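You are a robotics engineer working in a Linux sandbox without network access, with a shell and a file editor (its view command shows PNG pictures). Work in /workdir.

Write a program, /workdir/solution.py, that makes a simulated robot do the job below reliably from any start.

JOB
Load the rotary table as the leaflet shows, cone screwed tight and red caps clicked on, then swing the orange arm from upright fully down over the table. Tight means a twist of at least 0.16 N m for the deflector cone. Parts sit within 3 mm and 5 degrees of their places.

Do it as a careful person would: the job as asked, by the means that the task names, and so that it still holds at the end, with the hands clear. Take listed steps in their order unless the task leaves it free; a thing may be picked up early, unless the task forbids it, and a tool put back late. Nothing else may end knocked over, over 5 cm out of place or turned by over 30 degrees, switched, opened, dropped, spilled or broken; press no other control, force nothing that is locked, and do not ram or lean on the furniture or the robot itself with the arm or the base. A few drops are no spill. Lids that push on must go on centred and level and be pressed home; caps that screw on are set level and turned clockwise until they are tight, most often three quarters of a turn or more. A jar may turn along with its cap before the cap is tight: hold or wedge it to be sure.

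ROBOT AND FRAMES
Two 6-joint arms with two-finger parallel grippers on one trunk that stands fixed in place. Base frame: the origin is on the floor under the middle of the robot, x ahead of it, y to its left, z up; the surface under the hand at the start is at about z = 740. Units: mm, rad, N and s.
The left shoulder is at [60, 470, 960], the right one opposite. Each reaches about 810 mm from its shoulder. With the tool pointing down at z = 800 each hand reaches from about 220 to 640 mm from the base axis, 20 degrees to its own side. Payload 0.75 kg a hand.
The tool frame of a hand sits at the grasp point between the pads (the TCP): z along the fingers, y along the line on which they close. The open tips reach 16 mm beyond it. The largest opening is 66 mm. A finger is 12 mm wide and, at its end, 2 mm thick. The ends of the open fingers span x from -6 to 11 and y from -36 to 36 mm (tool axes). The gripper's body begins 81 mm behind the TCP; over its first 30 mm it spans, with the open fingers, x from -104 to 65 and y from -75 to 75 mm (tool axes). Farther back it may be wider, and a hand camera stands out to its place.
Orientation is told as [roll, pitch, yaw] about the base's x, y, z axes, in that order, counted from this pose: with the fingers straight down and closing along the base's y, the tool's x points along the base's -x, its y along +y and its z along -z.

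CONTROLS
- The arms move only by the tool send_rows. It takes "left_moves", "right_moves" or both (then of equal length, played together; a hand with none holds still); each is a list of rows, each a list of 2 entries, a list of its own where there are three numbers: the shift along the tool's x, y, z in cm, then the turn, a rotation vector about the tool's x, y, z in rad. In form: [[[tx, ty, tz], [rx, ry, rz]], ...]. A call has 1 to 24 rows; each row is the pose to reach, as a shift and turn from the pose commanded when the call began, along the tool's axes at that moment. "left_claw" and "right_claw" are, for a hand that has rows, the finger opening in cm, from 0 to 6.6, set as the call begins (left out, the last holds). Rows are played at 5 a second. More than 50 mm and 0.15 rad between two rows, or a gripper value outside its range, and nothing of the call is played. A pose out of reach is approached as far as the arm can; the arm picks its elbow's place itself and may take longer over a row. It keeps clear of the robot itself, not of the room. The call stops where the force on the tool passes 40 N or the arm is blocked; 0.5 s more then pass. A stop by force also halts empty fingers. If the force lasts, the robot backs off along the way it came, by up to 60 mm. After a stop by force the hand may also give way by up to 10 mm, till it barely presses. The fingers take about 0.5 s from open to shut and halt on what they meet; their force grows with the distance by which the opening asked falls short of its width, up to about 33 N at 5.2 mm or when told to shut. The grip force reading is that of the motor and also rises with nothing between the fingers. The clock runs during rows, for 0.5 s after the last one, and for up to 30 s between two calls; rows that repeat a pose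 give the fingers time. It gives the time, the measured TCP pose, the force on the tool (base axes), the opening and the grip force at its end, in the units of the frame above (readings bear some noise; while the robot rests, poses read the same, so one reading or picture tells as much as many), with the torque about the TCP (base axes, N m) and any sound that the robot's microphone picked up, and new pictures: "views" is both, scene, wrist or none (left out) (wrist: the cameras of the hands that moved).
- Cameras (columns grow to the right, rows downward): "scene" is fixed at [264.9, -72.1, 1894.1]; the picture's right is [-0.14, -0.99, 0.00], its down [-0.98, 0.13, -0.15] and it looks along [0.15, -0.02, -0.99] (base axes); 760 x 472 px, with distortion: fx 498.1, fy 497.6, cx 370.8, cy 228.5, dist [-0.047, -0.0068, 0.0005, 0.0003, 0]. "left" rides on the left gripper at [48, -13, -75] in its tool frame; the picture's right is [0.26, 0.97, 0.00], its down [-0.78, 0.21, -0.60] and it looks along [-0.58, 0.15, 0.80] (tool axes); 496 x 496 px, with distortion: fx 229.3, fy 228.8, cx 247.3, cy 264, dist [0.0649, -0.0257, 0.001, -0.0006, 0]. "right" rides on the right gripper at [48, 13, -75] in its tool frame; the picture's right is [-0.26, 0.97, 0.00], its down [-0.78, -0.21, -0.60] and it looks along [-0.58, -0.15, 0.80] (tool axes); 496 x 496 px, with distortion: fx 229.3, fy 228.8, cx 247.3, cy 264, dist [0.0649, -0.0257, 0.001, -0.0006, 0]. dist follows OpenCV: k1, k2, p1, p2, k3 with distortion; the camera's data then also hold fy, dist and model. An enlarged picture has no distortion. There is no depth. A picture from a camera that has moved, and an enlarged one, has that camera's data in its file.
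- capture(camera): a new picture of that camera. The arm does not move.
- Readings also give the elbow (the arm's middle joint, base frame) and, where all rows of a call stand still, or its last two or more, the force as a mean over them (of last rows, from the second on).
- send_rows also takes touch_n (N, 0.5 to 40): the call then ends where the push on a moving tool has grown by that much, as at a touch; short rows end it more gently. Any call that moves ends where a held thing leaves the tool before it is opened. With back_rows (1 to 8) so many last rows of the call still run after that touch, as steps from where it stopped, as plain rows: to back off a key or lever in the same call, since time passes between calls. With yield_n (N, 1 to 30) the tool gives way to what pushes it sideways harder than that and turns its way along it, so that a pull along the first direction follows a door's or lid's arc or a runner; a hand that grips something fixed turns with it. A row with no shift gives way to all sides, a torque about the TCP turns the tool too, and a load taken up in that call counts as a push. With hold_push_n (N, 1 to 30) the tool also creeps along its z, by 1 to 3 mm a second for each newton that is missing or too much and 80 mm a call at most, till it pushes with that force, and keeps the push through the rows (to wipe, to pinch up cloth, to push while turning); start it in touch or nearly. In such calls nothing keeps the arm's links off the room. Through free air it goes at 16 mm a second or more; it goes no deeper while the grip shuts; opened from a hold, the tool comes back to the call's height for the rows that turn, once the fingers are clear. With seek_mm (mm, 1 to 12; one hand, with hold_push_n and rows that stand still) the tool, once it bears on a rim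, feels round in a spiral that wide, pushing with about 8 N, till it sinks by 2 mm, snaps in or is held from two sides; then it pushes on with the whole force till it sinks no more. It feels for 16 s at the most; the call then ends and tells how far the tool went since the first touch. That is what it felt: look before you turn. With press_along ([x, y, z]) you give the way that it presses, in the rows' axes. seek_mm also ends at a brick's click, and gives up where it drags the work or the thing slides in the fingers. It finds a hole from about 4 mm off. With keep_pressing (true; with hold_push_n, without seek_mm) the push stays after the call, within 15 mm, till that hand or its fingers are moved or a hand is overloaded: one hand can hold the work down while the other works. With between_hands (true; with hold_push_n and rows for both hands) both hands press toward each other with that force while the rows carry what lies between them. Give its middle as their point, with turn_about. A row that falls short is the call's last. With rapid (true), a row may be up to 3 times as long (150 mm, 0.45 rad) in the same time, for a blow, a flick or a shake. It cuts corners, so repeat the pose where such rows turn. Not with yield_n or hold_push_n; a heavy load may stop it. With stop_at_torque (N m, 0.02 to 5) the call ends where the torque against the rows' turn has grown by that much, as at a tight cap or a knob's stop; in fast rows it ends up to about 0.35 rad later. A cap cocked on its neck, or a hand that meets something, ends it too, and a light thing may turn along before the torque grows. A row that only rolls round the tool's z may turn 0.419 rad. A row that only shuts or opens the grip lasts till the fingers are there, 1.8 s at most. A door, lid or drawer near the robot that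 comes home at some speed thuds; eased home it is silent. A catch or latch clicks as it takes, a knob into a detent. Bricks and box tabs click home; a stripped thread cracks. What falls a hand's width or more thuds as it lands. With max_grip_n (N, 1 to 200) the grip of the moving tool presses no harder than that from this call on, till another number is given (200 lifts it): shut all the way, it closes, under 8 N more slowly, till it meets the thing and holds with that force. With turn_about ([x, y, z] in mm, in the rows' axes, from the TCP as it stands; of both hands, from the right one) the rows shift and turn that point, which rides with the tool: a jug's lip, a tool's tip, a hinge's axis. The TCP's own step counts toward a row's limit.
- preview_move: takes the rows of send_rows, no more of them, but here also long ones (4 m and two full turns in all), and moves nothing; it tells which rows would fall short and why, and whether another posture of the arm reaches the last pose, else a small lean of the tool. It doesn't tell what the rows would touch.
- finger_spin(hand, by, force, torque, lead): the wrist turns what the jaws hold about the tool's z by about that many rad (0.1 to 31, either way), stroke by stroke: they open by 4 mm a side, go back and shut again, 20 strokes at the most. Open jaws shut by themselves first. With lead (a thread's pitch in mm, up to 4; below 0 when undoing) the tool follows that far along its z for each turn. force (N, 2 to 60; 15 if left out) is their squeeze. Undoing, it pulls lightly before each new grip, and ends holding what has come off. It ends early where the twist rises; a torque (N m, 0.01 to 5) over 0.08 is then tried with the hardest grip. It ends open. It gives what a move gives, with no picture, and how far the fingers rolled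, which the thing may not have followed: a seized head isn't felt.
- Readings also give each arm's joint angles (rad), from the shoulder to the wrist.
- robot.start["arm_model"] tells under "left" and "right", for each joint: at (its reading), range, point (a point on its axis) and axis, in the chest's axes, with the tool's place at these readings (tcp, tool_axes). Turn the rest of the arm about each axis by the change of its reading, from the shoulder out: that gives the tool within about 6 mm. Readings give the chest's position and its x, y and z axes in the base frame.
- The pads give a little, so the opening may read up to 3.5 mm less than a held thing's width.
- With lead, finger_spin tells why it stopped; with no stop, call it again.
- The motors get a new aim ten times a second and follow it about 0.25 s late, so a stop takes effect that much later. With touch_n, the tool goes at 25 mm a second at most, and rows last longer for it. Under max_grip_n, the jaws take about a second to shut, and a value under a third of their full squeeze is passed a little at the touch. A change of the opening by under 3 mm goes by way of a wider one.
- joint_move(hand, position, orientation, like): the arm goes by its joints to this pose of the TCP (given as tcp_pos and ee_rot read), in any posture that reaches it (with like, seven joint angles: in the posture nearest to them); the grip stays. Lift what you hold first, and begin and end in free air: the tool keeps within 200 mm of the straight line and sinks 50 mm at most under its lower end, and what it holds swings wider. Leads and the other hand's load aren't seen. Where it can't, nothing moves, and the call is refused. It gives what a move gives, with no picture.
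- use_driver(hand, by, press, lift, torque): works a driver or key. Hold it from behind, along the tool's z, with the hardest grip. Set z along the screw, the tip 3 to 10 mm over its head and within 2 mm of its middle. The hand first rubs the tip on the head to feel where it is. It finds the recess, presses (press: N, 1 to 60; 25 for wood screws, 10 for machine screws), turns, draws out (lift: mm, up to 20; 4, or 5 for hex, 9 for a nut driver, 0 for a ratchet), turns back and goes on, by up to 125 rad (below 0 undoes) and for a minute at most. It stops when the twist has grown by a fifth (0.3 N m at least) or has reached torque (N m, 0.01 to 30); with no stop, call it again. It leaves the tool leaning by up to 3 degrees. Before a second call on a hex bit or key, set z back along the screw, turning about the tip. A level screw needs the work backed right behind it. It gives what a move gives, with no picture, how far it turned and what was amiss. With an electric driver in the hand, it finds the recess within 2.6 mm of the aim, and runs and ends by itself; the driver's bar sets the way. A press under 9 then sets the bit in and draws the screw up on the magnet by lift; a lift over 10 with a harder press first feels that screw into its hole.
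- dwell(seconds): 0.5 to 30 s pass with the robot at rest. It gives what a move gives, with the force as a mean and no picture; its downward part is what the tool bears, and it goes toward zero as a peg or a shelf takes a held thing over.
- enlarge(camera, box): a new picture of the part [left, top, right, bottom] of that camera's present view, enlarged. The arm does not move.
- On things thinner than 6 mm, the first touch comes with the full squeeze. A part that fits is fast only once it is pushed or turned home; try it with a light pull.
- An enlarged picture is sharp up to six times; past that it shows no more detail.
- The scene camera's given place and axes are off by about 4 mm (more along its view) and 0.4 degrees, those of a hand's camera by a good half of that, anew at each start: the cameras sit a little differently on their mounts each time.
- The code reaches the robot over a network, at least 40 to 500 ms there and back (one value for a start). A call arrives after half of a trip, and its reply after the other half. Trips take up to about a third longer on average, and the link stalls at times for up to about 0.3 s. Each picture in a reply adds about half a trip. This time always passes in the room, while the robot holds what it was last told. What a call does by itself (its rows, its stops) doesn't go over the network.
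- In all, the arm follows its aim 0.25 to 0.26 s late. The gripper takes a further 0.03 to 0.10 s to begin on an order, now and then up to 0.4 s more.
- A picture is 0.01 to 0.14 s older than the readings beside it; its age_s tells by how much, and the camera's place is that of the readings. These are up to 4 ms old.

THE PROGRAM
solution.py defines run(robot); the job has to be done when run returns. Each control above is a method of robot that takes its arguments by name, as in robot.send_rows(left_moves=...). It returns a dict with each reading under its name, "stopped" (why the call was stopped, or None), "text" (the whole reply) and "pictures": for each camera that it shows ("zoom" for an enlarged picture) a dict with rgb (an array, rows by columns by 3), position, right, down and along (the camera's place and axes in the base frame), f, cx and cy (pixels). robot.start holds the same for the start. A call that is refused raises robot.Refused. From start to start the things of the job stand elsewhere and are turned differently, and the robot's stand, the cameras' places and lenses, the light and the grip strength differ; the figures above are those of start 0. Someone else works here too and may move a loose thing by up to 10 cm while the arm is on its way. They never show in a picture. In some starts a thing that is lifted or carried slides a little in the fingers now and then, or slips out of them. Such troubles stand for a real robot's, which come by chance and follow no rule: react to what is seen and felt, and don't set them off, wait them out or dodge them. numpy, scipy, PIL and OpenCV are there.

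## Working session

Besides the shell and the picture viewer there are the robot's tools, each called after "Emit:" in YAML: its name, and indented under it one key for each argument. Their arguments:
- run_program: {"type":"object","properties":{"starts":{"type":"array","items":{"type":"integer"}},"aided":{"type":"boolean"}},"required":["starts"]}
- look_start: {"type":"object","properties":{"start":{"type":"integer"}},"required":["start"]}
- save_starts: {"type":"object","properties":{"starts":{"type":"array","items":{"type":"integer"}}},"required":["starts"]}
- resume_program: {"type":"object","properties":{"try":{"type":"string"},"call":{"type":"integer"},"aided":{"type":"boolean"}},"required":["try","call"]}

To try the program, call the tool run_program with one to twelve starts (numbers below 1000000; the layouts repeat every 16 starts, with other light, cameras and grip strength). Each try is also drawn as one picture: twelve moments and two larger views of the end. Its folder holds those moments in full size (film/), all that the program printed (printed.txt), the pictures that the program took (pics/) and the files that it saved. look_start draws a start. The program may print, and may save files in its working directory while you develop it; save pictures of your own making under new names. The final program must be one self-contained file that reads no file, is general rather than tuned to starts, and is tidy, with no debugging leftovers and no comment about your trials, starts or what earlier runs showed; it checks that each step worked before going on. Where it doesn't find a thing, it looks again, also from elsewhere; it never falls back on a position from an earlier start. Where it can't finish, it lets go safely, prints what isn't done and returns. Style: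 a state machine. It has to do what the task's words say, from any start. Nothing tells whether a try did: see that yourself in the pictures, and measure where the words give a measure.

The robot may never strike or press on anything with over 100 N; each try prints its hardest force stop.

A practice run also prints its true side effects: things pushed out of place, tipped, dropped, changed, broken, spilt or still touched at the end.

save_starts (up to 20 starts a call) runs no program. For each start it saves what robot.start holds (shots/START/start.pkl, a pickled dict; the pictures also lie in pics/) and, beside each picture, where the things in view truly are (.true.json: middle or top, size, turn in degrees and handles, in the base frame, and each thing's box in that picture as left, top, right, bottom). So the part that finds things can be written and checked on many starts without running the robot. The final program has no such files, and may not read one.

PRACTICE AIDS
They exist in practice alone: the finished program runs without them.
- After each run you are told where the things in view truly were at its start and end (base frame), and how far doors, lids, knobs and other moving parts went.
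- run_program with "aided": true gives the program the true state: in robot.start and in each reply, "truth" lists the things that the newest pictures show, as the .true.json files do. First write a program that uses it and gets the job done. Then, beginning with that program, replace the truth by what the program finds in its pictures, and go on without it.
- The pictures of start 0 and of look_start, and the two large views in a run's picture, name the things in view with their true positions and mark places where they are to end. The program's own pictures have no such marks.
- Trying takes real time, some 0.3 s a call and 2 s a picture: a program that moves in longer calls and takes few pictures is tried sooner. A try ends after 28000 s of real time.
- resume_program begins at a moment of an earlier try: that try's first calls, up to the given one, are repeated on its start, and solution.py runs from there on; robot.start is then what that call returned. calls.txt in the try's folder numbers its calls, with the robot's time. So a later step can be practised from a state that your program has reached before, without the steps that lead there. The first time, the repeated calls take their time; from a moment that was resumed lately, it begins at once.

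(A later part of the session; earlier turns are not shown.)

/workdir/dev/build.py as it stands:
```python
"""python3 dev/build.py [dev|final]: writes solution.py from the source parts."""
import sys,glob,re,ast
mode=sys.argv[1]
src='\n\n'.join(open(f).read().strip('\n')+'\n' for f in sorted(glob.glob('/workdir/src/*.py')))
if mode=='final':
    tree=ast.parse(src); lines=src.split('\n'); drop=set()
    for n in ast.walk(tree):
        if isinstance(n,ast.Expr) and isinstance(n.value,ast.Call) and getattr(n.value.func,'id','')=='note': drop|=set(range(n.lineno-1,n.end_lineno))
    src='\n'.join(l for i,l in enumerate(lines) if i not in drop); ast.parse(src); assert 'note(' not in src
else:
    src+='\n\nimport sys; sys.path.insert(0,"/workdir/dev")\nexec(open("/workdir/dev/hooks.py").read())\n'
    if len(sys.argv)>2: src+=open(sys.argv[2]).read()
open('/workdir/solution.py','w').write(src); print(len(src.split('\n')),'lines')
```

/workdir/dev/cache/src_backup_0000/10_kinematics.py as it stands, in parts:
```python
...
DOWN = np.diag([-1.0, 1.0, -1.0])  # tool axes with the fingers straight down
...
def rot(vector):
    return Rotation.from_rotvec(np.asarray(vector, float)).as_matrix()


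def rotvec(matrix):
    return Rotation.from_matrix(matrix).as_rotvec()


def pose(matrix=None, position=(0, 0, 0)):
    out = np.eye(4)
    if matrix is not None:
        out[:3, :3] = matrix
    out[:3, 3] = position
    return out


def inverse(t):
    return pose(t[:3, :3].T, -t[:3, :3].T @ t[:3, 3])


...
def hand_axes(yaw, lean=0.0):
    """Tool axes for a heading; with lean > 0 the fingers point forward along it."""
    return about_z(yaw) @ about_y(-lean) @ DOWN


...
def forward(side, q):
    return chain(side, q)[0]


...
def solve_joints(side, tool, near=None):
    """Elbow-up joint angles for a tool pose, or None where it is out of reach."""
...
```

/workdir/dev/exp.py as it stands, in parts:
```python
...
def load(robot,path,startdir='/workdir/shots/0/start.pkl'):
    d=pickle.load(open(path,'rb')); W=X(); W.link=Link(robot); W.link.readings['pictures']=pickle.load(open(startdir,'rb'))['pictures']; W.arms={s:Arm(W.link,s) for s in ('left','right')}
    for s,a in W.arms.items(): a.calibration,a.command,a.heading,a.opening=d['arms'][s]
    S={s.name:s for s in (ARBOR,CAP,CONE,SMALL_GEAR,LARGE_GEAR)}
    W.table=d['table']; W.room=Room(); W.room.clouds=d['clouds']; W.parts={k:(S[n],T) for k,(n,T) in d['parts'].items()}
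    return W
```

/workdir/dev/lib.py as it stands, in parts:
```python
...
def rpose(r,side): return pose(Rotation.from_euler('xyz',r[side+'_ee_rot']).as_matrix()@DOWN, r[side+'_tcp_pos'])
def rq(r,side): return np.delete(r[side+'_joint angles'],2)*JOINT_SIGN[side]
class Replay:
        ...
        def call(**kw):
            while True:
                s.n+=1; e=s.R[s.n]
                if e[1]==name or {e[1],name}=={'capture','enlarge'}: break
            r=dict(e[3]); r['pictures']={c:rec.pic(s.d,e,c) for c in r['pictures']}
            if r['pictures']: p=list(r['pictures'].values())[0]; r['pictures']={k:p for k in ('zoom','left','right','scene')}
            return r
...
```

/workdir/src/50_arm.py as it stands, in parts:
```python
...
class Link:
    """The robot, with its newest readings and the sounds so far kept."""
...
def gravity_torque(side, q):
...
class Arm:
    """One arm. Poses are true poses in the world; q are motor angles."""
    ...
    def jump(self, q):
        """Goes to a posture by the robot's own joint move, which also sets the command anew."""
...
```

```bash
cd /workdir; sed -n '171,520p' runs/017_start2/log.txt | grep -v -E '\] (PICK|CARRY|AIM|PLACE|CHECK|CHOOSE) $' | cut -c1-125
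```

```text
[214 359]   in hand arbor score 0.33 at [-67.3  38.6  70.9] moved [-0.22  0.06  0.18] turn 1.4 tilt 1.1 zoom 1.8
[214 359]   offset [-0.11  0.38  0.13] share 0.72 n 295
[215 361]   rise [ 0.73  1.21 27.09] [0.2, -1.0, 2.0] 10.3
[216 362]   rise [ 1.32 -0.02 23.51] [-3.1, 8.2, 0.4] 10.3
[218 364]   rise [ 0.14 -0.93 11.35] [0.3, -1.3, 1.5] 10.3
[220 366]   rise [-1.3  1.   0.3] [3.4, -6.0, 6.9] 10.3
[224 370]   offset [-0.06  0.39  0.06] share 0.78 n 242
[224 370]   on slot arbor score 0.26 at [-67.6  39.2  29.3] moved [ 0.05 -0.13 -0.27] turn 0.1 tilt 0.1 zoom 2.5
[224 370] APPROACH right arbor at [192.  93. -20.] tilt 0 -> slot[68. 39.  1.] cost 7.7 room 9.0 lean 1.00
[228 383]   locate arbor score 0.38 at [192.5  94.4 -19.5] moved [0.54 1.07 0.01] turn 0.2 tilt 0.2 zoom 3.3
[231 387]   at [-1.57 -2.49 -2.75]
[236 398]   in hand arbor score 0.37 at [67.3 35.7 68.4] moved [-0.24 -0.07 -0.37] turn 0.7 tilt 0.8 zoom 1.9
[236 398]   offset [ 0.2   0.8  -0.27] share 0.58 n 126
[237 400]   rise [-1.12  1.3  26.43] [-3.7, -1.7, 1.5] 10.7
[239 402]   rise [ 0.12 -0.08  9.95] [1.1, 0.8, 2.5] 10.7
[241 405]   rise [-0.98 -0.21  0.29] [6.7, 4.0, 8.1] 10.7
[245 409]   offset [ 0.07  0.79 -0.06] share 0.62 n 75
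[245 409]   on slot arbor score 0.37 at [67.3 39.6 29.2] moved [-0.26 -0.18 -0.27] turn 0.2 tilt 0.2 zoom 2.8
[245 409] APPROACH right large gear at [  91. -188.  -40.] tilt 0 -> slot[  0. -78.  26.] cost 0.2 room 20.4 lean -0.00
[248 416]   locate large gear score 0.43 at [  91.8 -187.9  -39.5] moved [0.6  0.26 0.52] turn 0.1 tilt 0.1 zoom 3.4
[250 419]   at [-0.67 -0.24  0.09]
[254 425]   in hand large gear score 0.39 at [ -0.3 -78.4  88.7] moved [-0.33  0.24 -0.25] turn 0.2 tilt 0.3 zoom 2.7
[254 425]   offset [0.02 0.24 0.01] share 0.97 n 82
[255 427]   rise [-1.61  0.27 40.8 ] [0.7, 0.7, -0.3] 51.2
[257 429]   rise [ 0.52 -0.32 23.69] [-0.9, 0.3, -0.7] 51.2
[259 432]   rise [ 0.81 -0.1  -0.11] [0.3, -1.1, 10.7] 51.2
[263 437]   offset [0.06 0.12 0.06] share 0.81 n 105
[263 437]   on slot large gear score 0.47 at [  0.3 -78.2  34.1] moved [ 0.17 -0.3  -0.  ] turn 0.1 tilt 0.1 zoom 4.1
[263 437] APPROACH right large gear at [ 121. -303.  -40.] tilt 0 -> slot[-68.  39.  26.] cost 0.6 room 21.8 lean -0.00
[265 441]   locate large gear score 0.42 at [ 121.9 -302.8  -39. ] moved [1.07 0.37 0.99] turn 0.1 tilt 0.1 zoom 3.4
[268 445]   at [-0.71 -0.1  -0.87]
[272 452]   in hand large gear score 0.34 at [-69.1  37.3  86.9] moved [-0.24  0.22 -0.14] turn 0.1 tilt 0.4 zoom 2.8
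[272 452]   offset [-0.17  0.21  0.08] share 0.90 n 78
[273 454]   rise [ 0.99  0.37 42.03] [1.4, 1.4, 0.4] 50.8
[275 457]   rise [-0.29  0.02 25.58] [0.3, 1.1, -0.2] 50.8
[277 460]   rise [ 1.03  0.24 -0.13] [-0.8, -0.6, 11.4] 50.8
[281 464]   offset [-0.04  0.15  0.03] share 0.83 n 100
[281 464]   on slot large gear score 0.43 at [-67.2  39.1  34.1] moved [ 0.43 -0.02  0.09] turn 0.2 tilt 0.2 zoom 4.1
[281 464] APPROACH right small gear at [   0. -391.  -36.] tilt 0 -> slot[-68. -39.  26.] cost 0.8 room 9.8 lean -0.00
[283 470]   locate small gear score 0.47 at [   1.3 -391.7  -34.9] moved [ 1.1  -0.59  1.06] turn 0.3 tilt 0.3 zoom 4.4
[285 474]   at [ 0.71 -0.54  0.25]
[289 481]   in hand small gear score 0.35 at [-69.3 -39.6  90.2] moved [-0.29  0.22 -0.23] turn 0.0 tilt 0.2 zoom 3.0
[289 481]   offset [-0.58 -0.18  0.37] share 0.70 n 125
[291 484]   rise [ 0.14 -0.29 24.3 ] [0.7, 0.6, 2.1] 30.7
[293 488]   rise [ 0.07  0.37 -0.5 ] [3.5, 1.3, 11.0] 30.7
[297 492]   offset [-0.1  -0.02 -0.11] share 0.65 n 85
[297 492]   on slot small gear score 0.41 at [-68.1 -39.1  34. ] moved [-0.44 -0.05  0.11] turn 0.1 tilt 0.1 zoom 4.5
[297 492] APPROACH right small gear at [-166.  -49.  -40.] tilt 0 -> slot[-0. 78. 26.] cost 1.6 room 18.9 lean -0.00
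[299 494]   locate small gear score 0.41 at [-165.5  -48.6  -40.2] moved [ 0.2   0.   -0.19] turn 0.2 tilt 0.2 zoom 4.7
[301 498]   at [ 0.52 -0.58  0.19]
[305 504]   in hand small gear score 0.31 at [-1.6 77.4 88.1] moved [-0.24  0.23 -0.24] turn 0.1 tilt 0.3 zoom 3.0
[305 504]   offset [-0.58  0.71  0.64] share 0.70 n 115
[306 505]   rise [ 0.75 -0.41 42.49] [0.8, 0.5, 1.6] 31.1
[308 508]   rise [ 0.02 -0.24 24.55] [0.8, 0.9, 1.4] 31.1
[310 511]   rise [ 0.19 -0.08 -0.51] [1.6, 0.0, 10.1] 31.1
[314 515]   offset [-0.08  0.52 -0.48] share 0.70 n 93
[314 515]   on slot small gear score 0.37 at [-0.7 78.3 34.2] moved [-0.56 -0.19  0.64] turn 0.1 tilt 0.1 zoom 4.6
[314 515] APPROACH right large gear at [-143. -134.  -40.] tilt 0 -> slot[68. 39. 26.] cost 1.7 room 11.0 lean 0.30
[316 521]   locate large gear score 0.37 at [-142.6 -134.7  -40. ] moved [ 0.22 -0.73 -0.01] turn 0.2 tilt 0.2 zoom 3.0
[318 524]   at [0.09 0.26 0.32]
[323 536]   in hand large gear score 0.44 at [66.8 37.1 86.7] moved [ 0.72  0.18 -0.32] turn 0.3 tilt 0.4 zoom 2.4
[323 536]   offset [-0.28  0.34 -0.01] share 0.80 n 155
[324 537]   rise [-1.28  0.16 41.1 ] [-0.2, 0.0, -1.1] 51.0
[325 538]   rise [-0.88  0.51 37.51] [0.5, -0.5, -0.4] 51.0
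[326 539]   rise [ 1.17 -1.07 34.54] [0.7, 0.8, 0.0] 51.0
[327 540]   rise [-0.19  0.57 25.52] [-0.2, 0.5, -0.2] 51.0
[329 543]   rise [ 0.49  0.91 -0.09] [2.9, 1.6, 9.6] 51.0
[333 548]   offset [-0.25  0.71 -0.03] share 0.79 n 108
[333 548]   on slot large gear score 0.47 at [67.2 40.1 34.1] moved [-0.09  0.34  0.14] turn 0.1 tilt 0.1 zoom 3.3
[333 548] APPROACH right small gear at [-150. -435.  -40.] tilt 0 -> slot[ 68. -39.  26.] cost 2.4 room 13.9 lean 0.30
[336 556]   locate small gear score 0.50 at [-149.2 -435.8  -39. ] moved [ 0.85 -0.4   1.05] turn 0.4 tilt 0.4 zoom 4.2
[338 559]   at [ 0.1  -0.48 -0.34]
[342 566]   in hand small gear score 0.45 at [ 69.  -39.7  88.5] moved [ 0.03  0.2  -0.3 ] turn 0.4 tilt 0.4 zoom 2.4
[342 566]   offset [-0.07  0.16  0.27] share 0.67 n 183
[343 568]   rise [-0.76  0.4  41.28] [0.0, 0.6, 1.7] 30.8
[345 571]   rise [-0.47 -0.1  25.27] [0.1, 0.3, 0.1] 30.8
[347 574]   rise [-0.15 -0.19 -0.46] [3.8, 1.1, 5.5] 30.8
[351 578]   offset [ 0.07  0.18 -0.05] share 0.68 n 87
[351 578]   on slot small gear score 0.50 at [ 67.2 -39.   34.1] moved [-0.41 -0.19  0.18] turn 0.1 tilt 0.1 zoom 3.6
[351 578] APPROACH right cap at [-158.  131.  -38.] tilt 0 -> slot[  0. -78.  43.] cost 0.9 room 18.1 lean -0.00
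[353 583]   locate cap score 0.56 at [-158.   130.9  -37.4] moved [-0.51  0.1   0.7 ] turn 0.3 tilt 0.3 zoom 5.0
[355 586]   at [-0.84 -0.71 -0.89]
[359 594]   in hand cap score 0.42 at [  0.9 -79.5  92.4] moved [-0.11  0.23 -0.43] turn 0.2 tilt 0.3 zoom 3.0
[359 594]   offset [ 0.18 -0.02  0.08] share 0.87 n 73
[361 597]   rise [-0.07  0.22  6.56] [-1.1, -1.3, 0.3] 19.7
[363 600]   rise [ 0.12  0.45 -0.17] [3.0, -0.4, 22.0] 19.7
[366 604] APPROACH right cap at [-147.   60.  -38.] tilt 0 -> slot[-68. -39.  43.] cost 1.4 room 11.9 lean -0.00
[368 607]   locate cap score 0.55 at [-147.5   59.9  -37.8] moved [-0.18 -0.17  0.26] turn 0.3 tilt 0.3 zoom 5.0
[370 610]   at [ 1.19  0.59 -0.38]
[374 616]   in hand cap score 0.44 at [-68.6 -39.4  93.5] moved [-0.43  0.23 -0.73] turn 0.1 tilt 0.1 zoom 3.0
[374 616]   offset [-0.4  -0.08 -0.29] share 0.79 n 103
[375 617]   rise [ 0.81  0.05 24.34] [0.7, 1.1, 1.2] 20.1
[376 618]   rise [ 0.71 -0.02 21.02] [0.3, -0.1, 2.3] 20.1
[377 619]   rise [-0.17 -0.68 17.07] [0.7, 0.2, 1.6] 20.1
[378 620]   rise [-0.12  0.6   8.1 ] [0.7, 0.3, 1.4] 20.1
[380 624]   rise [0.32 0.57 0.03] [4.4, 0.0, 21.0] 20.1
[383 627] APPROACH right cap at [ 73. 252. -34.] tilt 0 -> slot[ 68. -39.  43.] cost 5.1 room 30.4 lean 0.55
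[385 632]   locate cap score 0.60 at [ 72.6 252.9 -33. ] moved [-0.68  0.92  1.04] turn 1.0 tilt 1.0 zoom 4.6
[388 636]   at [-0.34  1.25  3.  ]
[393 649]   in hand cap score 0.52 at [ 67.2 -39.8  94.7] moved [-0.86  0.37 -0.91] turn 0.9 tilt 1.0 zoom 2.0
[393 649]   offset [-0.55  0.16 -0.02] share 0.75 n 197
[394 651]   rise [-0.69 -0.58 23.12] [2.0, -0.3, 1.4] 19.8
[396 653]   rise [ 1.28 -0.07  8.09] [1.0, 0.4, 1.0] 19.8
[398 656]   rise [ 0.82 -4.02 -3.  ] [5.9, 7.9, 30.4] 19.8
[401 660] APPROACH left cap at [-34. 365. -38.] tilt 0 -> slot[-0. 78. 43.] cost 7.0 room 8.3 lean 1.00
[404 669]   locate cap score 0.54 at [-35.5 364.4 -37. ] moved [-1.59 -0.92  1.1 ] turn 0.2 tilt 0.1 zoom 3.9
[406 672]   at [ 0.04 -0.21  0.26]
[410 680]   in hand cap score 0.33 at [-2.3 79.9 92.5] moved [ 1.94 -0.79 -2.57] turn 1.2 tilt 1.2 zoom 2.0
[410 680]   offset [-0.86  0.55  0.02] share 0.77 n 130
[411 681]   rise [ 0.49  0.57 24.95] [-0.1, 0.4, 1.9] 19.8
[412 682]   rise [-0.42  0.68 17.35] [-1.2, 1.2, 1.6] 19.8
[413 683]   rise [ 0.4  -2.31 15.84] [0.4, -1.6, 5.7] 19.8
[413 683] !! place: the cap did not go home
[415 684]   in hand cap score 0.35 at [-0.7 78.5 94.7] moved [-0.01 -0.04 -0.03] turn 0.1 tilt 0.2 zoom 2.0
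[415 684]   offset [-0.42  0.23 -0.28] share 0.78 n 110
[417 688]   rise [ 1.88 -0.48 16.29] [-2.3, 5.0, 4.9] 19.8
[417 688] !! place: the cap did not go home
[419 689]   in hand cap score 0.34 at [ 1.9 78.4 93.3] moved [-0.07  0.06  0.12] turn 0.1 tilt 0.1 zoom 2.0
[419 689]   offset [-0.33  0.42 -0.38] share 0.77 n 105
[420 690]   rise [-0.49  1.13 24.75] [0.7, -0.8, 0.5] 19.8
[421 692]   rise [-1.21  0.88 19.42] [-3.3, 7.2, 1.9] 19.8
[423 694]   rise [ 1.25 -1.61 16.54] [-2.5, 5.6, 5.7] 19.8
[423 694] !! place: the cap did not go home
[425 695]   in hand cap score 0.33 at [-2.1 80.5 94.6] moved [0.   0.01 0.01] turn 0.0 tilt 0.0 zoom 2.0
[425 695]   offset [-0.55  0.78 -0.17] share 0.76 n 112
[426 696]   rise [-0.21  0.75 24.53] [-3.2, 6.7, 2.4] 19.8
[427 697]   rise [ 1.12  2.23 16.86] [-1.2, 3.2, 1.3] 19.8
[428 698]   rise [ 0.9  -1.56 16.49] [-0.7, 1.7, 5.6] 19.8
[428 698] !! place: the cap did not go home
[431 705]   in hand cap score 0.36 at [-69.8 369.8   3.1] moved [0.14 0.01 0.04] turn 0.3 tilt 0.4 zoom 3.0
[438 713]   locate cap score 0.54 at [-65.1 367.9 -36.9] moved [ 4.88 -2.09  1.06] turn 0.1 tilt 0.1 zoom 4.1
[438 713] APPROACH right cap at [-65. 368. -37.] tilt 0 -> slot[68. 39. 43.] cost 6.4 room 9.0 lean 0.70
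[441 723]   locate cap score 0.60 at [-64.9 370.  -36.6] moved [0.27 2.12 0.36] turn 1.5 tilt 1.6 zoom 4.4
[443 726]   at [-1.24  1.05  0.34]
[447 734]   in hand cap score 0.43 at [-66.9  36.9  94.1] moved [ 0.44  0.69 -2.14] turn 0.8 tilt 0.9 zoom 2.0
[447 734]   offset [-0.29 -0.01 -0.13] share 0.70 n 92
[448 736]   rise [ 0.02 -0.84 23.66] [0.7, 0.5, 1.6] 19.8
[449 737]   rise [-0.42  0.43 20.71] [0.8, 0.3, 1.2] 19.8
[450 738]   rise [ 0.49  0.53 17.81] [1.3, 0.8, 1.2] 19.8
[451 739]   rise [ 1.59 -1.62  9.03] [0.4, 0.4, 0.5] 19.8
[453 742]   rise [ 2.14 -4.75 -2.49] [2.9, 10.5, 29.3] 20.0
[456 746] APPROACH left cap at [180. 394. -38.] tilt 0 -> slot[-0. 78. 43.] cost 7.5 room 9.9 lean 0.85
[459 754]   locate cap score 0.59 at [178.9 395.4 -38.2] moved [-1.53  1.35 -0.2 ] turn 0.6 tilt 0.6 zoom 4.1
[461 757]   at [-0.87 -0.43 -0.1 ]
[465 764]   in hand cap score 0.34 at [-0.5 81.7 94.5] moved [ 1.53 -0.61 -2.25] turn 0.2 tilt 0.2 zoom 2.0
[465 764]   offset [-0.4   0.62 -0.43] share 0.70 n 190
[466 766]   rise [ 0.9  -0.29 24.04] [-4.8, 6.7, 0.3] 19.9
[468 768]   rise [-0.47 -0.71 14.59] [-2.2, 3.3, 5.6] 19.9
[468 768] !! place: the cap did not go home
[470 770]   in hand cap score 0.36 at [-1.  79.  92.1] moved [-0.05  0.02  0.11] turn 0.1 tilt 0.1 zoom 2.0
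[470 770]   offset [-0.18  0.44 -0.76] share 0.69 n 187
[471 771]   rise [ 0.41 -1.31 30.44] [-1.0, 1.8, 1.1] 19.9
[473 774]   rise [ 2.88 -0.13 16.38] [-2.8, 5.4, 7.4] 19.9
[473 774] !! place: the cap did not go home
[475 776]   in hand cap score 0.32 at [ 2.1 79.8 93.2] moved [-0.   -0.01 -0.01] turn 0.0 tilt 0.3 zoom 2.0
[475 776]   offset [-0.17  0.65 -0.55] share 0.71 n 186
[476 777]   rise [-1.08 -0.57 25.07] [0.2, 0.0, 1.8] 19.9
[477 778]   rise [-0.44 -1.   21.47] [-1.1, 3.1, 0.5] 19.9
[479 780]   rise [ 0.91 -1.49 14.77] [-0.9, 0.8, 5.2] 19.9
[479 780] !! place: the cap did not go home
[481 782]   in hand cap score 0.35 at [-2.3 80.2 92.8] moved [-0.    0.02  0.01] turn 0.1 tilt 0.4 zoom 2.0
[481 782]   offset [-0.18  0.55 -0.7 ] share 0.70 n 195
[482 783]   rise [ 2.38  0.33 26.52] [-2.3, 5.3, 0.5] 19.9
[483 784]   rise [-0.88  0.3  19.82] [0.0, -0.9, 1.2] 19.9
[485 786]   rise [ 1.11 -2.08 16.62] [-1.7, 3.4, 6.9] 19.9
[485 786] !! place: the cap did not go home
[488 792]   in hand cap score 0.41 at [-151.8  130.5    2.9] moved [0.12 0.08 0.12] turn 0.4 tilt 0.3 zoom 3.0
[495 801]   locate cap score 0.57 at [-146.8  127.   -37.2] moved [ 3.22 -2.95  0.82] turn 0.3 tilt 0.3 zoom 4.3
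[495 801] APPROACH right cap at [-147.  127.  -37.] tilt 0 -> slot[-0. 78. 43.] cost 1.3 room 9.4 lean -0.00
[498 809]   locate cap score 0.55 at [-146.4  128.4  -37.3] moved [ 0.35  1.38 -0.07] turn 0.5 tilt 0.3 zoom 5.0
[500 813]   at [-0.38 -0.05 -0.43]
[504 818]   in hand cap score 0.47 at [-0.1 77.8 93.3] moved [-0.13  0.22 -0.4 ] turn 0.4 tilt 0.4 zoom 3.0
[504 818]   offset [-0.22  0.22 -0.12] share 0.76 n 85
[506 822]   rise [-0.05 -0.11  7.83] [1.2, 0.4, 1.1] 20.1
[508 825]   rise [0.03 0.09 0.25] [6.6, 2.6, 24.0] 20.1
[511 829] APPROACH left cap at [217. 307. -38.] tilt 0 -> STOP[-150.  130.  -48.] cost 17.9 room 7.0 lean 0.85
[514 838]   locate cap score 0.59 at [215.4 309.2 -39.2] moved [-1.74  2.52 -1.12] turn 0.7 tilt 0.6 zoom 4.1
[517 842]   at [-1.08  1.38 -1.72]
[521 849]   in hand cap score 0.30 at [-150.5  131.9    5.6] moved [ 1.   -0.72 -2.96] turn 1.8 tilt 1.7 zoom 3.0
[521 849]   in hand cap score 0.30 at [-150.5  131.9    5.6] moved [ 1.   -0.72 -2.96] turn 1.8 tilt 1.7 zoom 3.0
[528 858]   locate cap score 0.57 at [-148.3  124.3  -37.1] moved [ 1.72 -5.75  0.86] turn 0.3 tilt 0.3 zoom 4.4
[528 858] APPROACH right cap at [-148.  124.  -37.] tilt 0 -> slot[68. 39. 43.] cost 1.7 room 8.7 lean -0.00
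[531 866]   locate cap score 0.55 at [-147.9  125.4  -37.3] moved [ 0.37  1.15 -0.13] turn 0.4 tilt 0.2 zoom 5.0
[533 869]   at [-0.42 -0.03  0.51]
[537 876]   in hand cap score 0.44 at [64.6 40.9 93.1] moved [-0.96  0.23 -0.12] turn 0.2 tilt 0.4 zoom 3.0
[537 876]   offset [-0.44  0.44  0.21] share 0.81 n 72
[538 877]   rise [ 0.29 -0.65 23.17] [0.3, 0.3, 1.2] 19.9
[539 878]   rise [-0.46 -1.25 18.7 ] [-4.1, -3.1, 1.0] 19.9
[540 879]   rise [ 1.29  0.99 18.3 ] [3.8, 2.9, 1.7] 19.9
[541 881]   rise [0.49 0.34 9.1 ] [0.8, 0.9, 1.4] 19.9
[543 884]   rise [ 0.01  0.27 -0.22] [6.9, 3.1, 21.7] 19.9
[546 888] INSPECT 
[548 892]   there cap [ 387.04 -266.94  841.  ] 0.59 True
[548 892]   inspect cap False
[548 892]   there cap [ 454.62 -305.9   841.  ] 0.63 True
[548 892]   inspect cap False
[548 892]   there cap [ 386.99 -188.94  841.  ] 0.61 True
[548 892]   inspect cap False
[548 892]   there cap [ 522.14 -266.85  841.  ] 0.61 True
[548 892]   inspect cap False
[548 892]   there cap [ 522.09 -188.85  841.  ] 0.61 True
[548 892]   inspect cap False
[548 892]   there cap [ 454.52 -149.9   841.  ] 0.6 True
[548 892]   inspect cap False
[548 892]   there cone [ 454.57 -227.9   817.  ] 0.49 True
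[548 892]   inspect cone False
[548 892]   there small gear [ 387.04 -266.94  822.  ] 0.42 True
[548 892]   inspect small gear False
[548 892]   there small gear [ 522.14 -266.85  822.  ] 0.35 True
[548 892]   inspect small gear False
[548 892]   inspect arbor False
[548 892]   there small gear [ 454.52 -149.9   822.  ] 0.36 True
[548 892]   inspect small gear False
[548 892]   inspect arbor False
[548 892]   there large gear [ 386.99 -188.94  822.  ] 0.46 True
[548 892]   inspect large gear False
[548 892]   there large gear [ 454.62 -305.9   822.  ] 0.46 True
[548 892]   inspect large gear False
[548 892]   there large gear [ 522.09 -188.85  822.  ] 0.44 True
[548 892]   inspect large gear False
[548 892]   inspect arbor False
[548 892]   inspect arbor False
[548 892]   inspect arbor False
[548 892]   inspect arbor False
[548 892] SWING 
[551 901]   at [-0.69  0.78  0.78]
[554 911]   swung None [-5.2, -5.7, 17.4] 21.8 [  1.23   0.32 168.09]
[557 915] GAUGE 
[558 915]   lever [89.5  89.67] share 0.43 0.23
[558 915] FINISH 
[559 920] REPORT 
[559 920] !! The table is loaded and the orange arm is down.
[559 920] real time 651
```

```bash
cd /workdir; cat > dev/servo.py <<'E'
from lib import *
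def series(d):
    """per side: list of dict(n, cmds [rows x 6], q before, q after, kw, reply)"""
    R=rec.load(d); out={'left':[],'right':[]}; cmd={}; last=R[0][3]
    def fq(r,s):
        c=rq(r,s); f=solve_joints(s,rpose(r,s),c); return f if f is not None and np.abs(f-c).max()<.02 else c
    for n,name,kw,r,t in R[1:]:
        if name=='joint_move':
            cmd[kw['hand']]=pose(Rotation.from_euler('xyz',kw['orientation']).as_matrix()@DOWN,kw['position'])
        if name=='send_rows':
            s='left' if 'left_moves' in kw else 'right'
            if cmd.get(s) is not None:
                T=[cmd[s]@pose(rot(b),np.array(a)*10) for a,b in kw[s+'_moves']]; q0=fq(last,s); q1=fq(r,s)
                Q=[solve_joints(s,x,q1) for x in [cmd[s]]+T]
                cmd[s]=None if r['stopped'] else T[-1]
                if not r['stopped'] and all(x is not None for x in Q): out[s].append(dict(n=n,Q=np.array(Q),q0=q0,q1=q1,kw=kw,r=r,dt=r['time']-last['time']))
        if 'time' in r: last=r
    return out
if __name__=='__main__':
    S=series(sys.argv[1]); a,b=int(sys.argv[2]),int(sys.argv[3]); np.set_printoptions(precision=1,suppress=True,linewidth=220,formatter={'float':'{:6.1f}'.format})
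    for s in S:
        for e in S[s]:
            if a<=e['n']<=b: print(s[0],e['n'],'dcmd',np.clip(1e3*(e['Q'][-1]-e['Q'][0]),-999,999),'dq',np.clip(1e3*(e['q1']-e['q0']),-999,999),'lag',1e3*(e['Q'][-1]-e['q1']),'g',gravity_torque(s,e['q1'])[1:5])
E
cd dev; python3 servo.py ../runs/017_start2 148 172; python3 servo.py ../runs/017_start2 409 428
```

```text
r 148 dcmd [-936.3 -220.6  337.6  276.2  480.3 -999.0] dq [-938.9 -253.8  334.5  267.1  484.1 -999.0] lag [   6.2   -8.3  -16.7    5.6   -0.7    9.0] g [   8.5    3.6   -0.5   -0.1]
r 150 dcmd [   7.2   14.9   35.9    1.8  -43.0  -28.9] dq [   7.6   19.5   12.2    4.0  -36.3  -18.2] lag [   5.8  -13.0    7.1    3.3   -7.4   -1.7] g [   8.6    3.5   -0.5   -0.1]
r 151 dcmd [  -0.3    0.4   11.1   -1.6  -12.0   -6.3] dq [   1.1   -0.9   27.2    0.9  -26.9   -7.0] lag [   4.4  -11.6   -9.0    0.8    7.4   -1.0] g [   8.5    3.5   -0.4   -0.1]
r 152 dcmd [  -4.8   22.4  -18.8    7.1  -11.5  -17.7] dq [  -0.2   15.1  -16.5   -0.9    3.6   -9.9] lag [  -0.2   -4.3  -11.3    8.8   -7.7   -8.8] g [   8.6    3.5   -0.5   -0.1]
r 153 dcmd [  -3.2  -72.3  -19.1  -16.8   60.4   50.7] dq [  -0.7  -39.8  -13.1   -6.4   47.3   32.2] lag [  -2.8  -36.8  -17.2   -1.7    5.4    9.6] g [   8.5    3.6   -0.5   -0.1]
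r 155 dcmd [  -1.4   55.1   17.2    9.6  -34.1  -24.7] dq [  -3.3   25.1    6.0    4.6  -30.0  -17.1] lag [  -0.9   -6.9   -6.1    3.3    1.2    2.0] g [   8.5    3.5   -0.5   -0.1]
r 156 dcmd [   6.9    5.8    0.1    0.8   -3.1   -3.4] dq [   3.7    6.5   -0.3    0.2   -2.3    0.3] lag [   2.3   -7.6   -5.7    3.9    0.4   -1.7] g [   8.6    3.5   -0.5   -0.1]
r 157 dcmd [  -6.8    3.9    3.0    2.2   -6.9   -8.0] dq [  -0.7    4.3   -0.0   -0.5   -2.5   -8.6] lag [  -3.7   -8.0   -2.7    6.6   -4.0   -1.0] g [   8.6    3.5   -0.5   -0.1]
r 158 dcmd [  -1.0   15.1   10.5    7.8  -22.5  -13.2] dq [  -2.1    3.8   11.8   11.0  -16.8   -5.2] lag [  -2.6    3.3   -4.0    3.4   -9.7   -9.0] g [   8.6    3.5   -0.5   -0.1]
r 159 dcmd [   4.6  -74.9  -39.2  -20.9   70.4   50.3] dq [   0.1  -40.0  -18.8  -20.1   53.1   34.4] lag [   1.8  -31.7  -24.4    2.6    7.6    7.0] g [   8.5    3.6   -0.5   -0.1]
r 161 dcmd [   5.7   48.8   30.1   16.7  -41.1  -28.4] dq [   0.9   17.7   14.5   10.8  -28.9  -16.9] lag [   6.6   -0.6   -8.9    8.5   -4.6   -4.6] g [   8.5    3.5   -0.5   -0.1]
r 162 dcmd [   3.1    7.6    3.1    1.9  -10.0   -7.4] dq [   3.8    7.3    4.8    2.0  -16.1  -11.9] lag [   5.9   -0.4  -10.6    8.4    1.6   -0.1] g [   8.5    3.5   -0.5   -0.1]
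r 163 dcmd [  -2.4    5.1    0.5    1.5    0.3    0.7] dq [   0.4    5.7    1.5    3.4   -1.7   -2.5] lag [   3.1   -1.0  -11.5    6.5    3.6    3.1] g [   8.5    3.5   -0.5   -0.1]
r 164 dcmd [  -4.1   14.1    7.1    3.3  -18.3  -12.6] dq [  -2.3    5.3    1.1   14.8   -8.5   -8.0] lag [   1.3    7.7   -5.6   -5.1   -6.2   -1.5] g [   8.6    3.5   -0.5   -0.1]
r 165 dcmd [   1.9  -80.8  -30.7  -21.0   64.4   47.5] dq [   0.1  -37.0  -22.0  -31.6   57.2   43.2] lag [   3.1  -36.2  -14.3    5.5    1.0    2.9] g [   8.5    3.6   -0.5   -0.1]
r 167 dcmd [  -8.5   49.1   31.6   16.2  -38.8  -36.1] dq [  -2.4   14.1   25.1   14.4  -38.0  -35.9] lag [  -2.9   -1.1   -7.9    7.3    0.2    2.6] g [   8.5    3.5   -0.5   -0.1]
r 168 dcmd [  -1.6   10.4  -18.2   -7.9   -1.0   11.2] dq [  -3.1   15.6   -8.7   -0.4   -4.6   11.1] lag [  -1.4   -6.2  -17.4   -0.2    3.9    2.8] g [   8.5    3.5   -0.5   -0.1]
r 169 dcmd [   6.2    0.3   20.8    0.5   -2.4  -20.9] dq [   0.0    0.6    4.2   -3.4    3.3  -15.1] lag [   4.7   -6.5   -0.8    3.6   -1.9   -3.0] g [   8.5    3.5   -0.5   -0.1]
r 170 dcmd [   1.7   15.0    9.7   14.0  -24.6  -11.2] dq [   3.7   15.2    2.8    7.5  -20.1   -8.7] lag [   2.7   -6.7    6.1   10.2   -6.4   -5.6] g [   8.6    3.5   -0.4   -0.1]
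r 171 dcmd [  -7.3   16.6   12.3    6.5  -22.4  -16.4] dq [  -3.8   10.7   23.6   19.7  -35.9  -30.8] lag [  -0.7   -0.8   -5.2   -3.0    7.2    8.8] g [   8.6    3.4   -0.4   -0.1]
r 172 dcmd [  -1.8    3.9   11.4  -36.1  -14.2  -13.2] dq [   4.5   -1.1   -0.9  -12.3   -3.6   -0.7] lag [  -7.0    4.1    7.1  -26.8   -3.4   -3.7] g [   8.6    3.4   -0.4   -0.1]
l 409 dcmd [-428.1  550.7 -999.0  747.5  999.0 -999.0] dq [-427.5  531.7 -999.0  742.4  999.0 -999.0] lag [  -0.0   -6.4  -22.4   -1.8    0.6    6.9] g [  10.9    4.5   -0.5    0.3]
l 411 dcmd [  -7.9   29.7   16.6   77.0  -20.2  -75.3] dq [  -3.0   29.5    2.0   71.2  -15.3  -68.5] lag [  -4.9   -6.1   -7.9    4.1   -4.2    0.1] g [  10.9    4.5   -0.5    0.3]
l 412 dcmd [   0.0    6.3    1.7    5.5   -7.6   -6.4] dq [  -1.3   12.1   -1.2    6.1   -1.6   -9.0] lag [  -3.6  -11.9   -4.9    3.5  -10.2    2.6] g [  10.9    4.5   -0.5    0.3]
l 413 dcmd [   5.5   15.1    5.4   27.0  -17.4  -31.8] dq [   1.7    3.0   10.3   35.9  -29.8  -32.9] lag [   0.2    0.2   -9.9   -5.4    2.2    3.7] g [  10.9    4.5   -0.5    0.2]
l 414 dcmd [   0.0  -81.3  -23.6  -72.2   47.3   89.4] dq [   0.7  -38.1  -21.2  -87.0   47.5  103.5] lag [  -0.4  -43.1  -12.2    9.5    2.0  -10.4] g [  10.9    4.5   -0.5    0.3]
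l 416 dcmd [   3.7   66.8   -3.0   35.4  -25.0  -44.9] dq [   2.5   27.3    0.9   35.3  -21.6  -48.7] lag [   0.8   -3.6  -16.1    9.6   -1.4   -6.6] g [  10.9    4.5   -0.5    0.3]
l 417 dcmd [  -2.9   28.6   -0.1   29.8  -12.7  -35.9] dq [  -0.2   20.1    0.6   43.1  -11.2  -43.9] lag [  -1.9    4.9  -16.8   -3.7   -2.9    1.4] g [  10.9    4.5   -0.5    0.2]
l 418 dcmd [   0.2  -87.3  -12.4  -75.6   40.6   94.6] dq [  -0.0  -36.0  -18.8  -81.4   39.2   93.4] lag [  -1.7  -46.4  -10.5    2.1   -1.6    2.5] g [  10.9    4.5   -0.5    0.3]
l 420 dcmd [  -4.0   42.2   54.0   55.4  -35.8  -72.3] dq [  -3.2   -2.7   60.4   66.1  -34.7  -86.4] lag [  -2.5   -1.5  -16.8   -8.6   -2.7   16.7] g [  10.9    4.5   -0.5    0.2]
l 421 dcmd [   1.8   13.5  -25.5   -9.2    9.2   10.3] dq [  -0.7   11.4   -9.1   -9.5    2.5   15.3] lag [   0.0    0.6  -33.2   -8.3    4.1   11.7] g [  10.9    4.5   -0.5    0.2]
l 422 dcmd [   4.7    7.2   -0.4   14.0  -11.8  -20.4] dq [   3.1    7.0   -2.8    2.7  -10.9  -13.8] lag [   1.6    0.9  -30.8    2.9    3.2    5.2] g [  10.9    4.5   -0.5    0.2]
l 423 dcmd [  -6.9   14.9    0.9   26.1   -2.7  -24.1] dq [  -2.6    7.6   -3.9   39.2   -3.2  -35.3] lag [  -2.6    8.1  -26.1  -10.3    3.7   16.3] g [  10.9    4.5   -0.5    0.2]
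l 424 dcmd [   2.8  -91.9   -0.9  -72.3   35.0   87.5] dq [   0.2  -49.0   -0.0  -83.4   34.7   98.4] lag [  -0.1  -34.8  -27.0    0.9    4.0    5.4] g [  10.8    4.5   -0.5    0.3]
l 426 dcmd [  -3.6   75.1  -23.4   27.1  -16.8  -35.7] dq [  -0.5   36.0  -11.9   27.0  -16.4  -34.7] lag [  -3.1    4.3  -38.4    0.9    3.7    4.4] g [  10.9    4.5   -0.5    0.3]
l 427 dcmd [  -1.0   10.1   -0.7    1.4   11.4   -1.4] dq [  -1.5   20.2  -15.5   12.4   14.3  -12.8] lag [  -2.7   -5.8  -23.6  -10.1    0.7   15.7] g [  10.9    4.5   -0.5    0.2]
l 428 dcmd [   1.9   12.8   19.0   22.9  -30.6  -31.4] dq [   2.0    2.4    1.8    5.6  -26.4   -5.1] lag [  -2.8    4.6   -6.3    7.3   -3.5  -10.6] g [  10.9    4.5   -0.5    0.3]
```

```bash
cd /workdir; cat > dev/x_servo.py <<'E'
def run(robot):
    robot=_rec.Rec(robot); link=Link(robot); arms=[Arm(link,s) for s in ('left','right')]
    base={'left':solve_joints('left',pose(hand_axes(0.9,.85),[600,480,900])),'right':solve_joints('right',pose(hand_axes(0,.1),[520,-520,900]))}
    for a in arms: a.jump(base[a.side])
    def go(offs):
        kw={}
        for a in arms:
            T=[forward(a.side,base[a.side]+o) for o in offs]; st=[inverse(a.command)@t for t in T]; a.command=T[-1]
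            kw[a.side+'_moves']=[[(s[:3,3]/10).tolist(),rotvec(s[:3,:3]).tolist()] for s in st]
        link.call('send_rows',**kw)
    one=np.array([1,1,1,1,-1,-1.])*1e-3; x=0
    for d in (1,-1):
        for i in range(36): x+=2.5*d; go([x*one])
    for size,rows in ((8,1),(16,1),(16,3),(40,2),(40,4),(40,8)):
        for d in (1,1,1,1,1,-1,-1,-1,-1,-1):
            if size==40: d=d
            go([(x-d*0+d*size*(k+1)/rows)*one*[1,-1,1,1,1,1] for k in range(rows)]); x+=d*size
    for i in range(3): link.call('dwell',seconds=1.0)
E
python3 dev/build.py dev dev/x_servo.py
```

```text
2504 lines
```

Emit:
run_program:
  starts: [2]

```text
start 2: the program ran to its end; ended at 140 s after 137 calls; force stops 0; side effects: none; picture: runs/018_start2/film.png
truly, at the start (base frame, mm): arbor middle [523.0, 127.0, 772.0], turned 3.0 degrees; large gear middle [576.0, -523.0, 748.0], turned -15.0 degrees; arbor middle [349.0, -72.0, 768.0], turned 42.0 degrees; small gear middle [305.0, -655.0, 748.0], turned 120.0 degrees; arbor middle [285.0, -21.0, 768.0], turned 174.0 degrees; large gear middle [312.0, -354.0, 748.0], turned 127.0 degrees; arbor middle [287.0, 141.0, 768.0], turned 131.0 degrees; small gear middle [289.0, -269.0, 748.0], turned 128.0 degrees; arbor middle [647.0, -127.0, 768.0], turned 10.0 degrees; large gear middle [546.0, -408.0, 748.0], turned -133.0 degrees; arbor middle [558.0, 197.0, 768.0], turned -142.0 degrees; small gear middle [455.0, -611.0, 752.0], turned 57.0 degrees; mask cap middle [528.0, 32.0, 754.0], turned -124.0 degrees; mask cap middle [672.0, 87.0, 750.0], turned 137.0 degrees; mask cap middle [636.0, 174.0, 750.0], turned -54.0 degrees; mask cap middle [421.0, 145.0, 750.0], turned 124.0 degrees
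truly, at the end (base frame, mm): arbor middle [523.0, 127.0, 772.0], turned 3.0 degrees; large gear middle [576.0, -523.0, 748.0], turned -15.0 degrees; arbor middle [349.0, -72.0, 768.0], turned 42.0 degrees; small gear middle [305.0, -655.0, 748.0], turned 120.0 degrees; arbor middle [285.0, -21.0, 768.0], turned 174.0 degrees; large gear middle [312.0, -354.0, 748.0], turned 127.0 degrees; arbor middle [287.0, 141.0, 768.0], turned 131.0 degrees; small gear middle [289.0, -269.0, 748.0], turned 128.0 degrees; arbor middle [647.0, -127.0, 768.0], turned 10.0 degrees; large gear middle [546.0, -408.0, 748.0], turned -133.0 degrees; arbor middle [558.0, 197.0, 768.0], turned -142.0 degrees; small gear middle [455.0, -611.0, 752.0], turned 57.0 degrees; mask cap middle [528.0, 32.0, 754.0], turned -124.0 degrees; mask cap middle [672.0, 87.0, 750.0], turned 137.0 degrees; mask cap middle [636.0, 174.0, 750.0], turned -54.0 degrees; mask cap middle [421.0, 145.0, 750.0], turned 124.0 degrees
```

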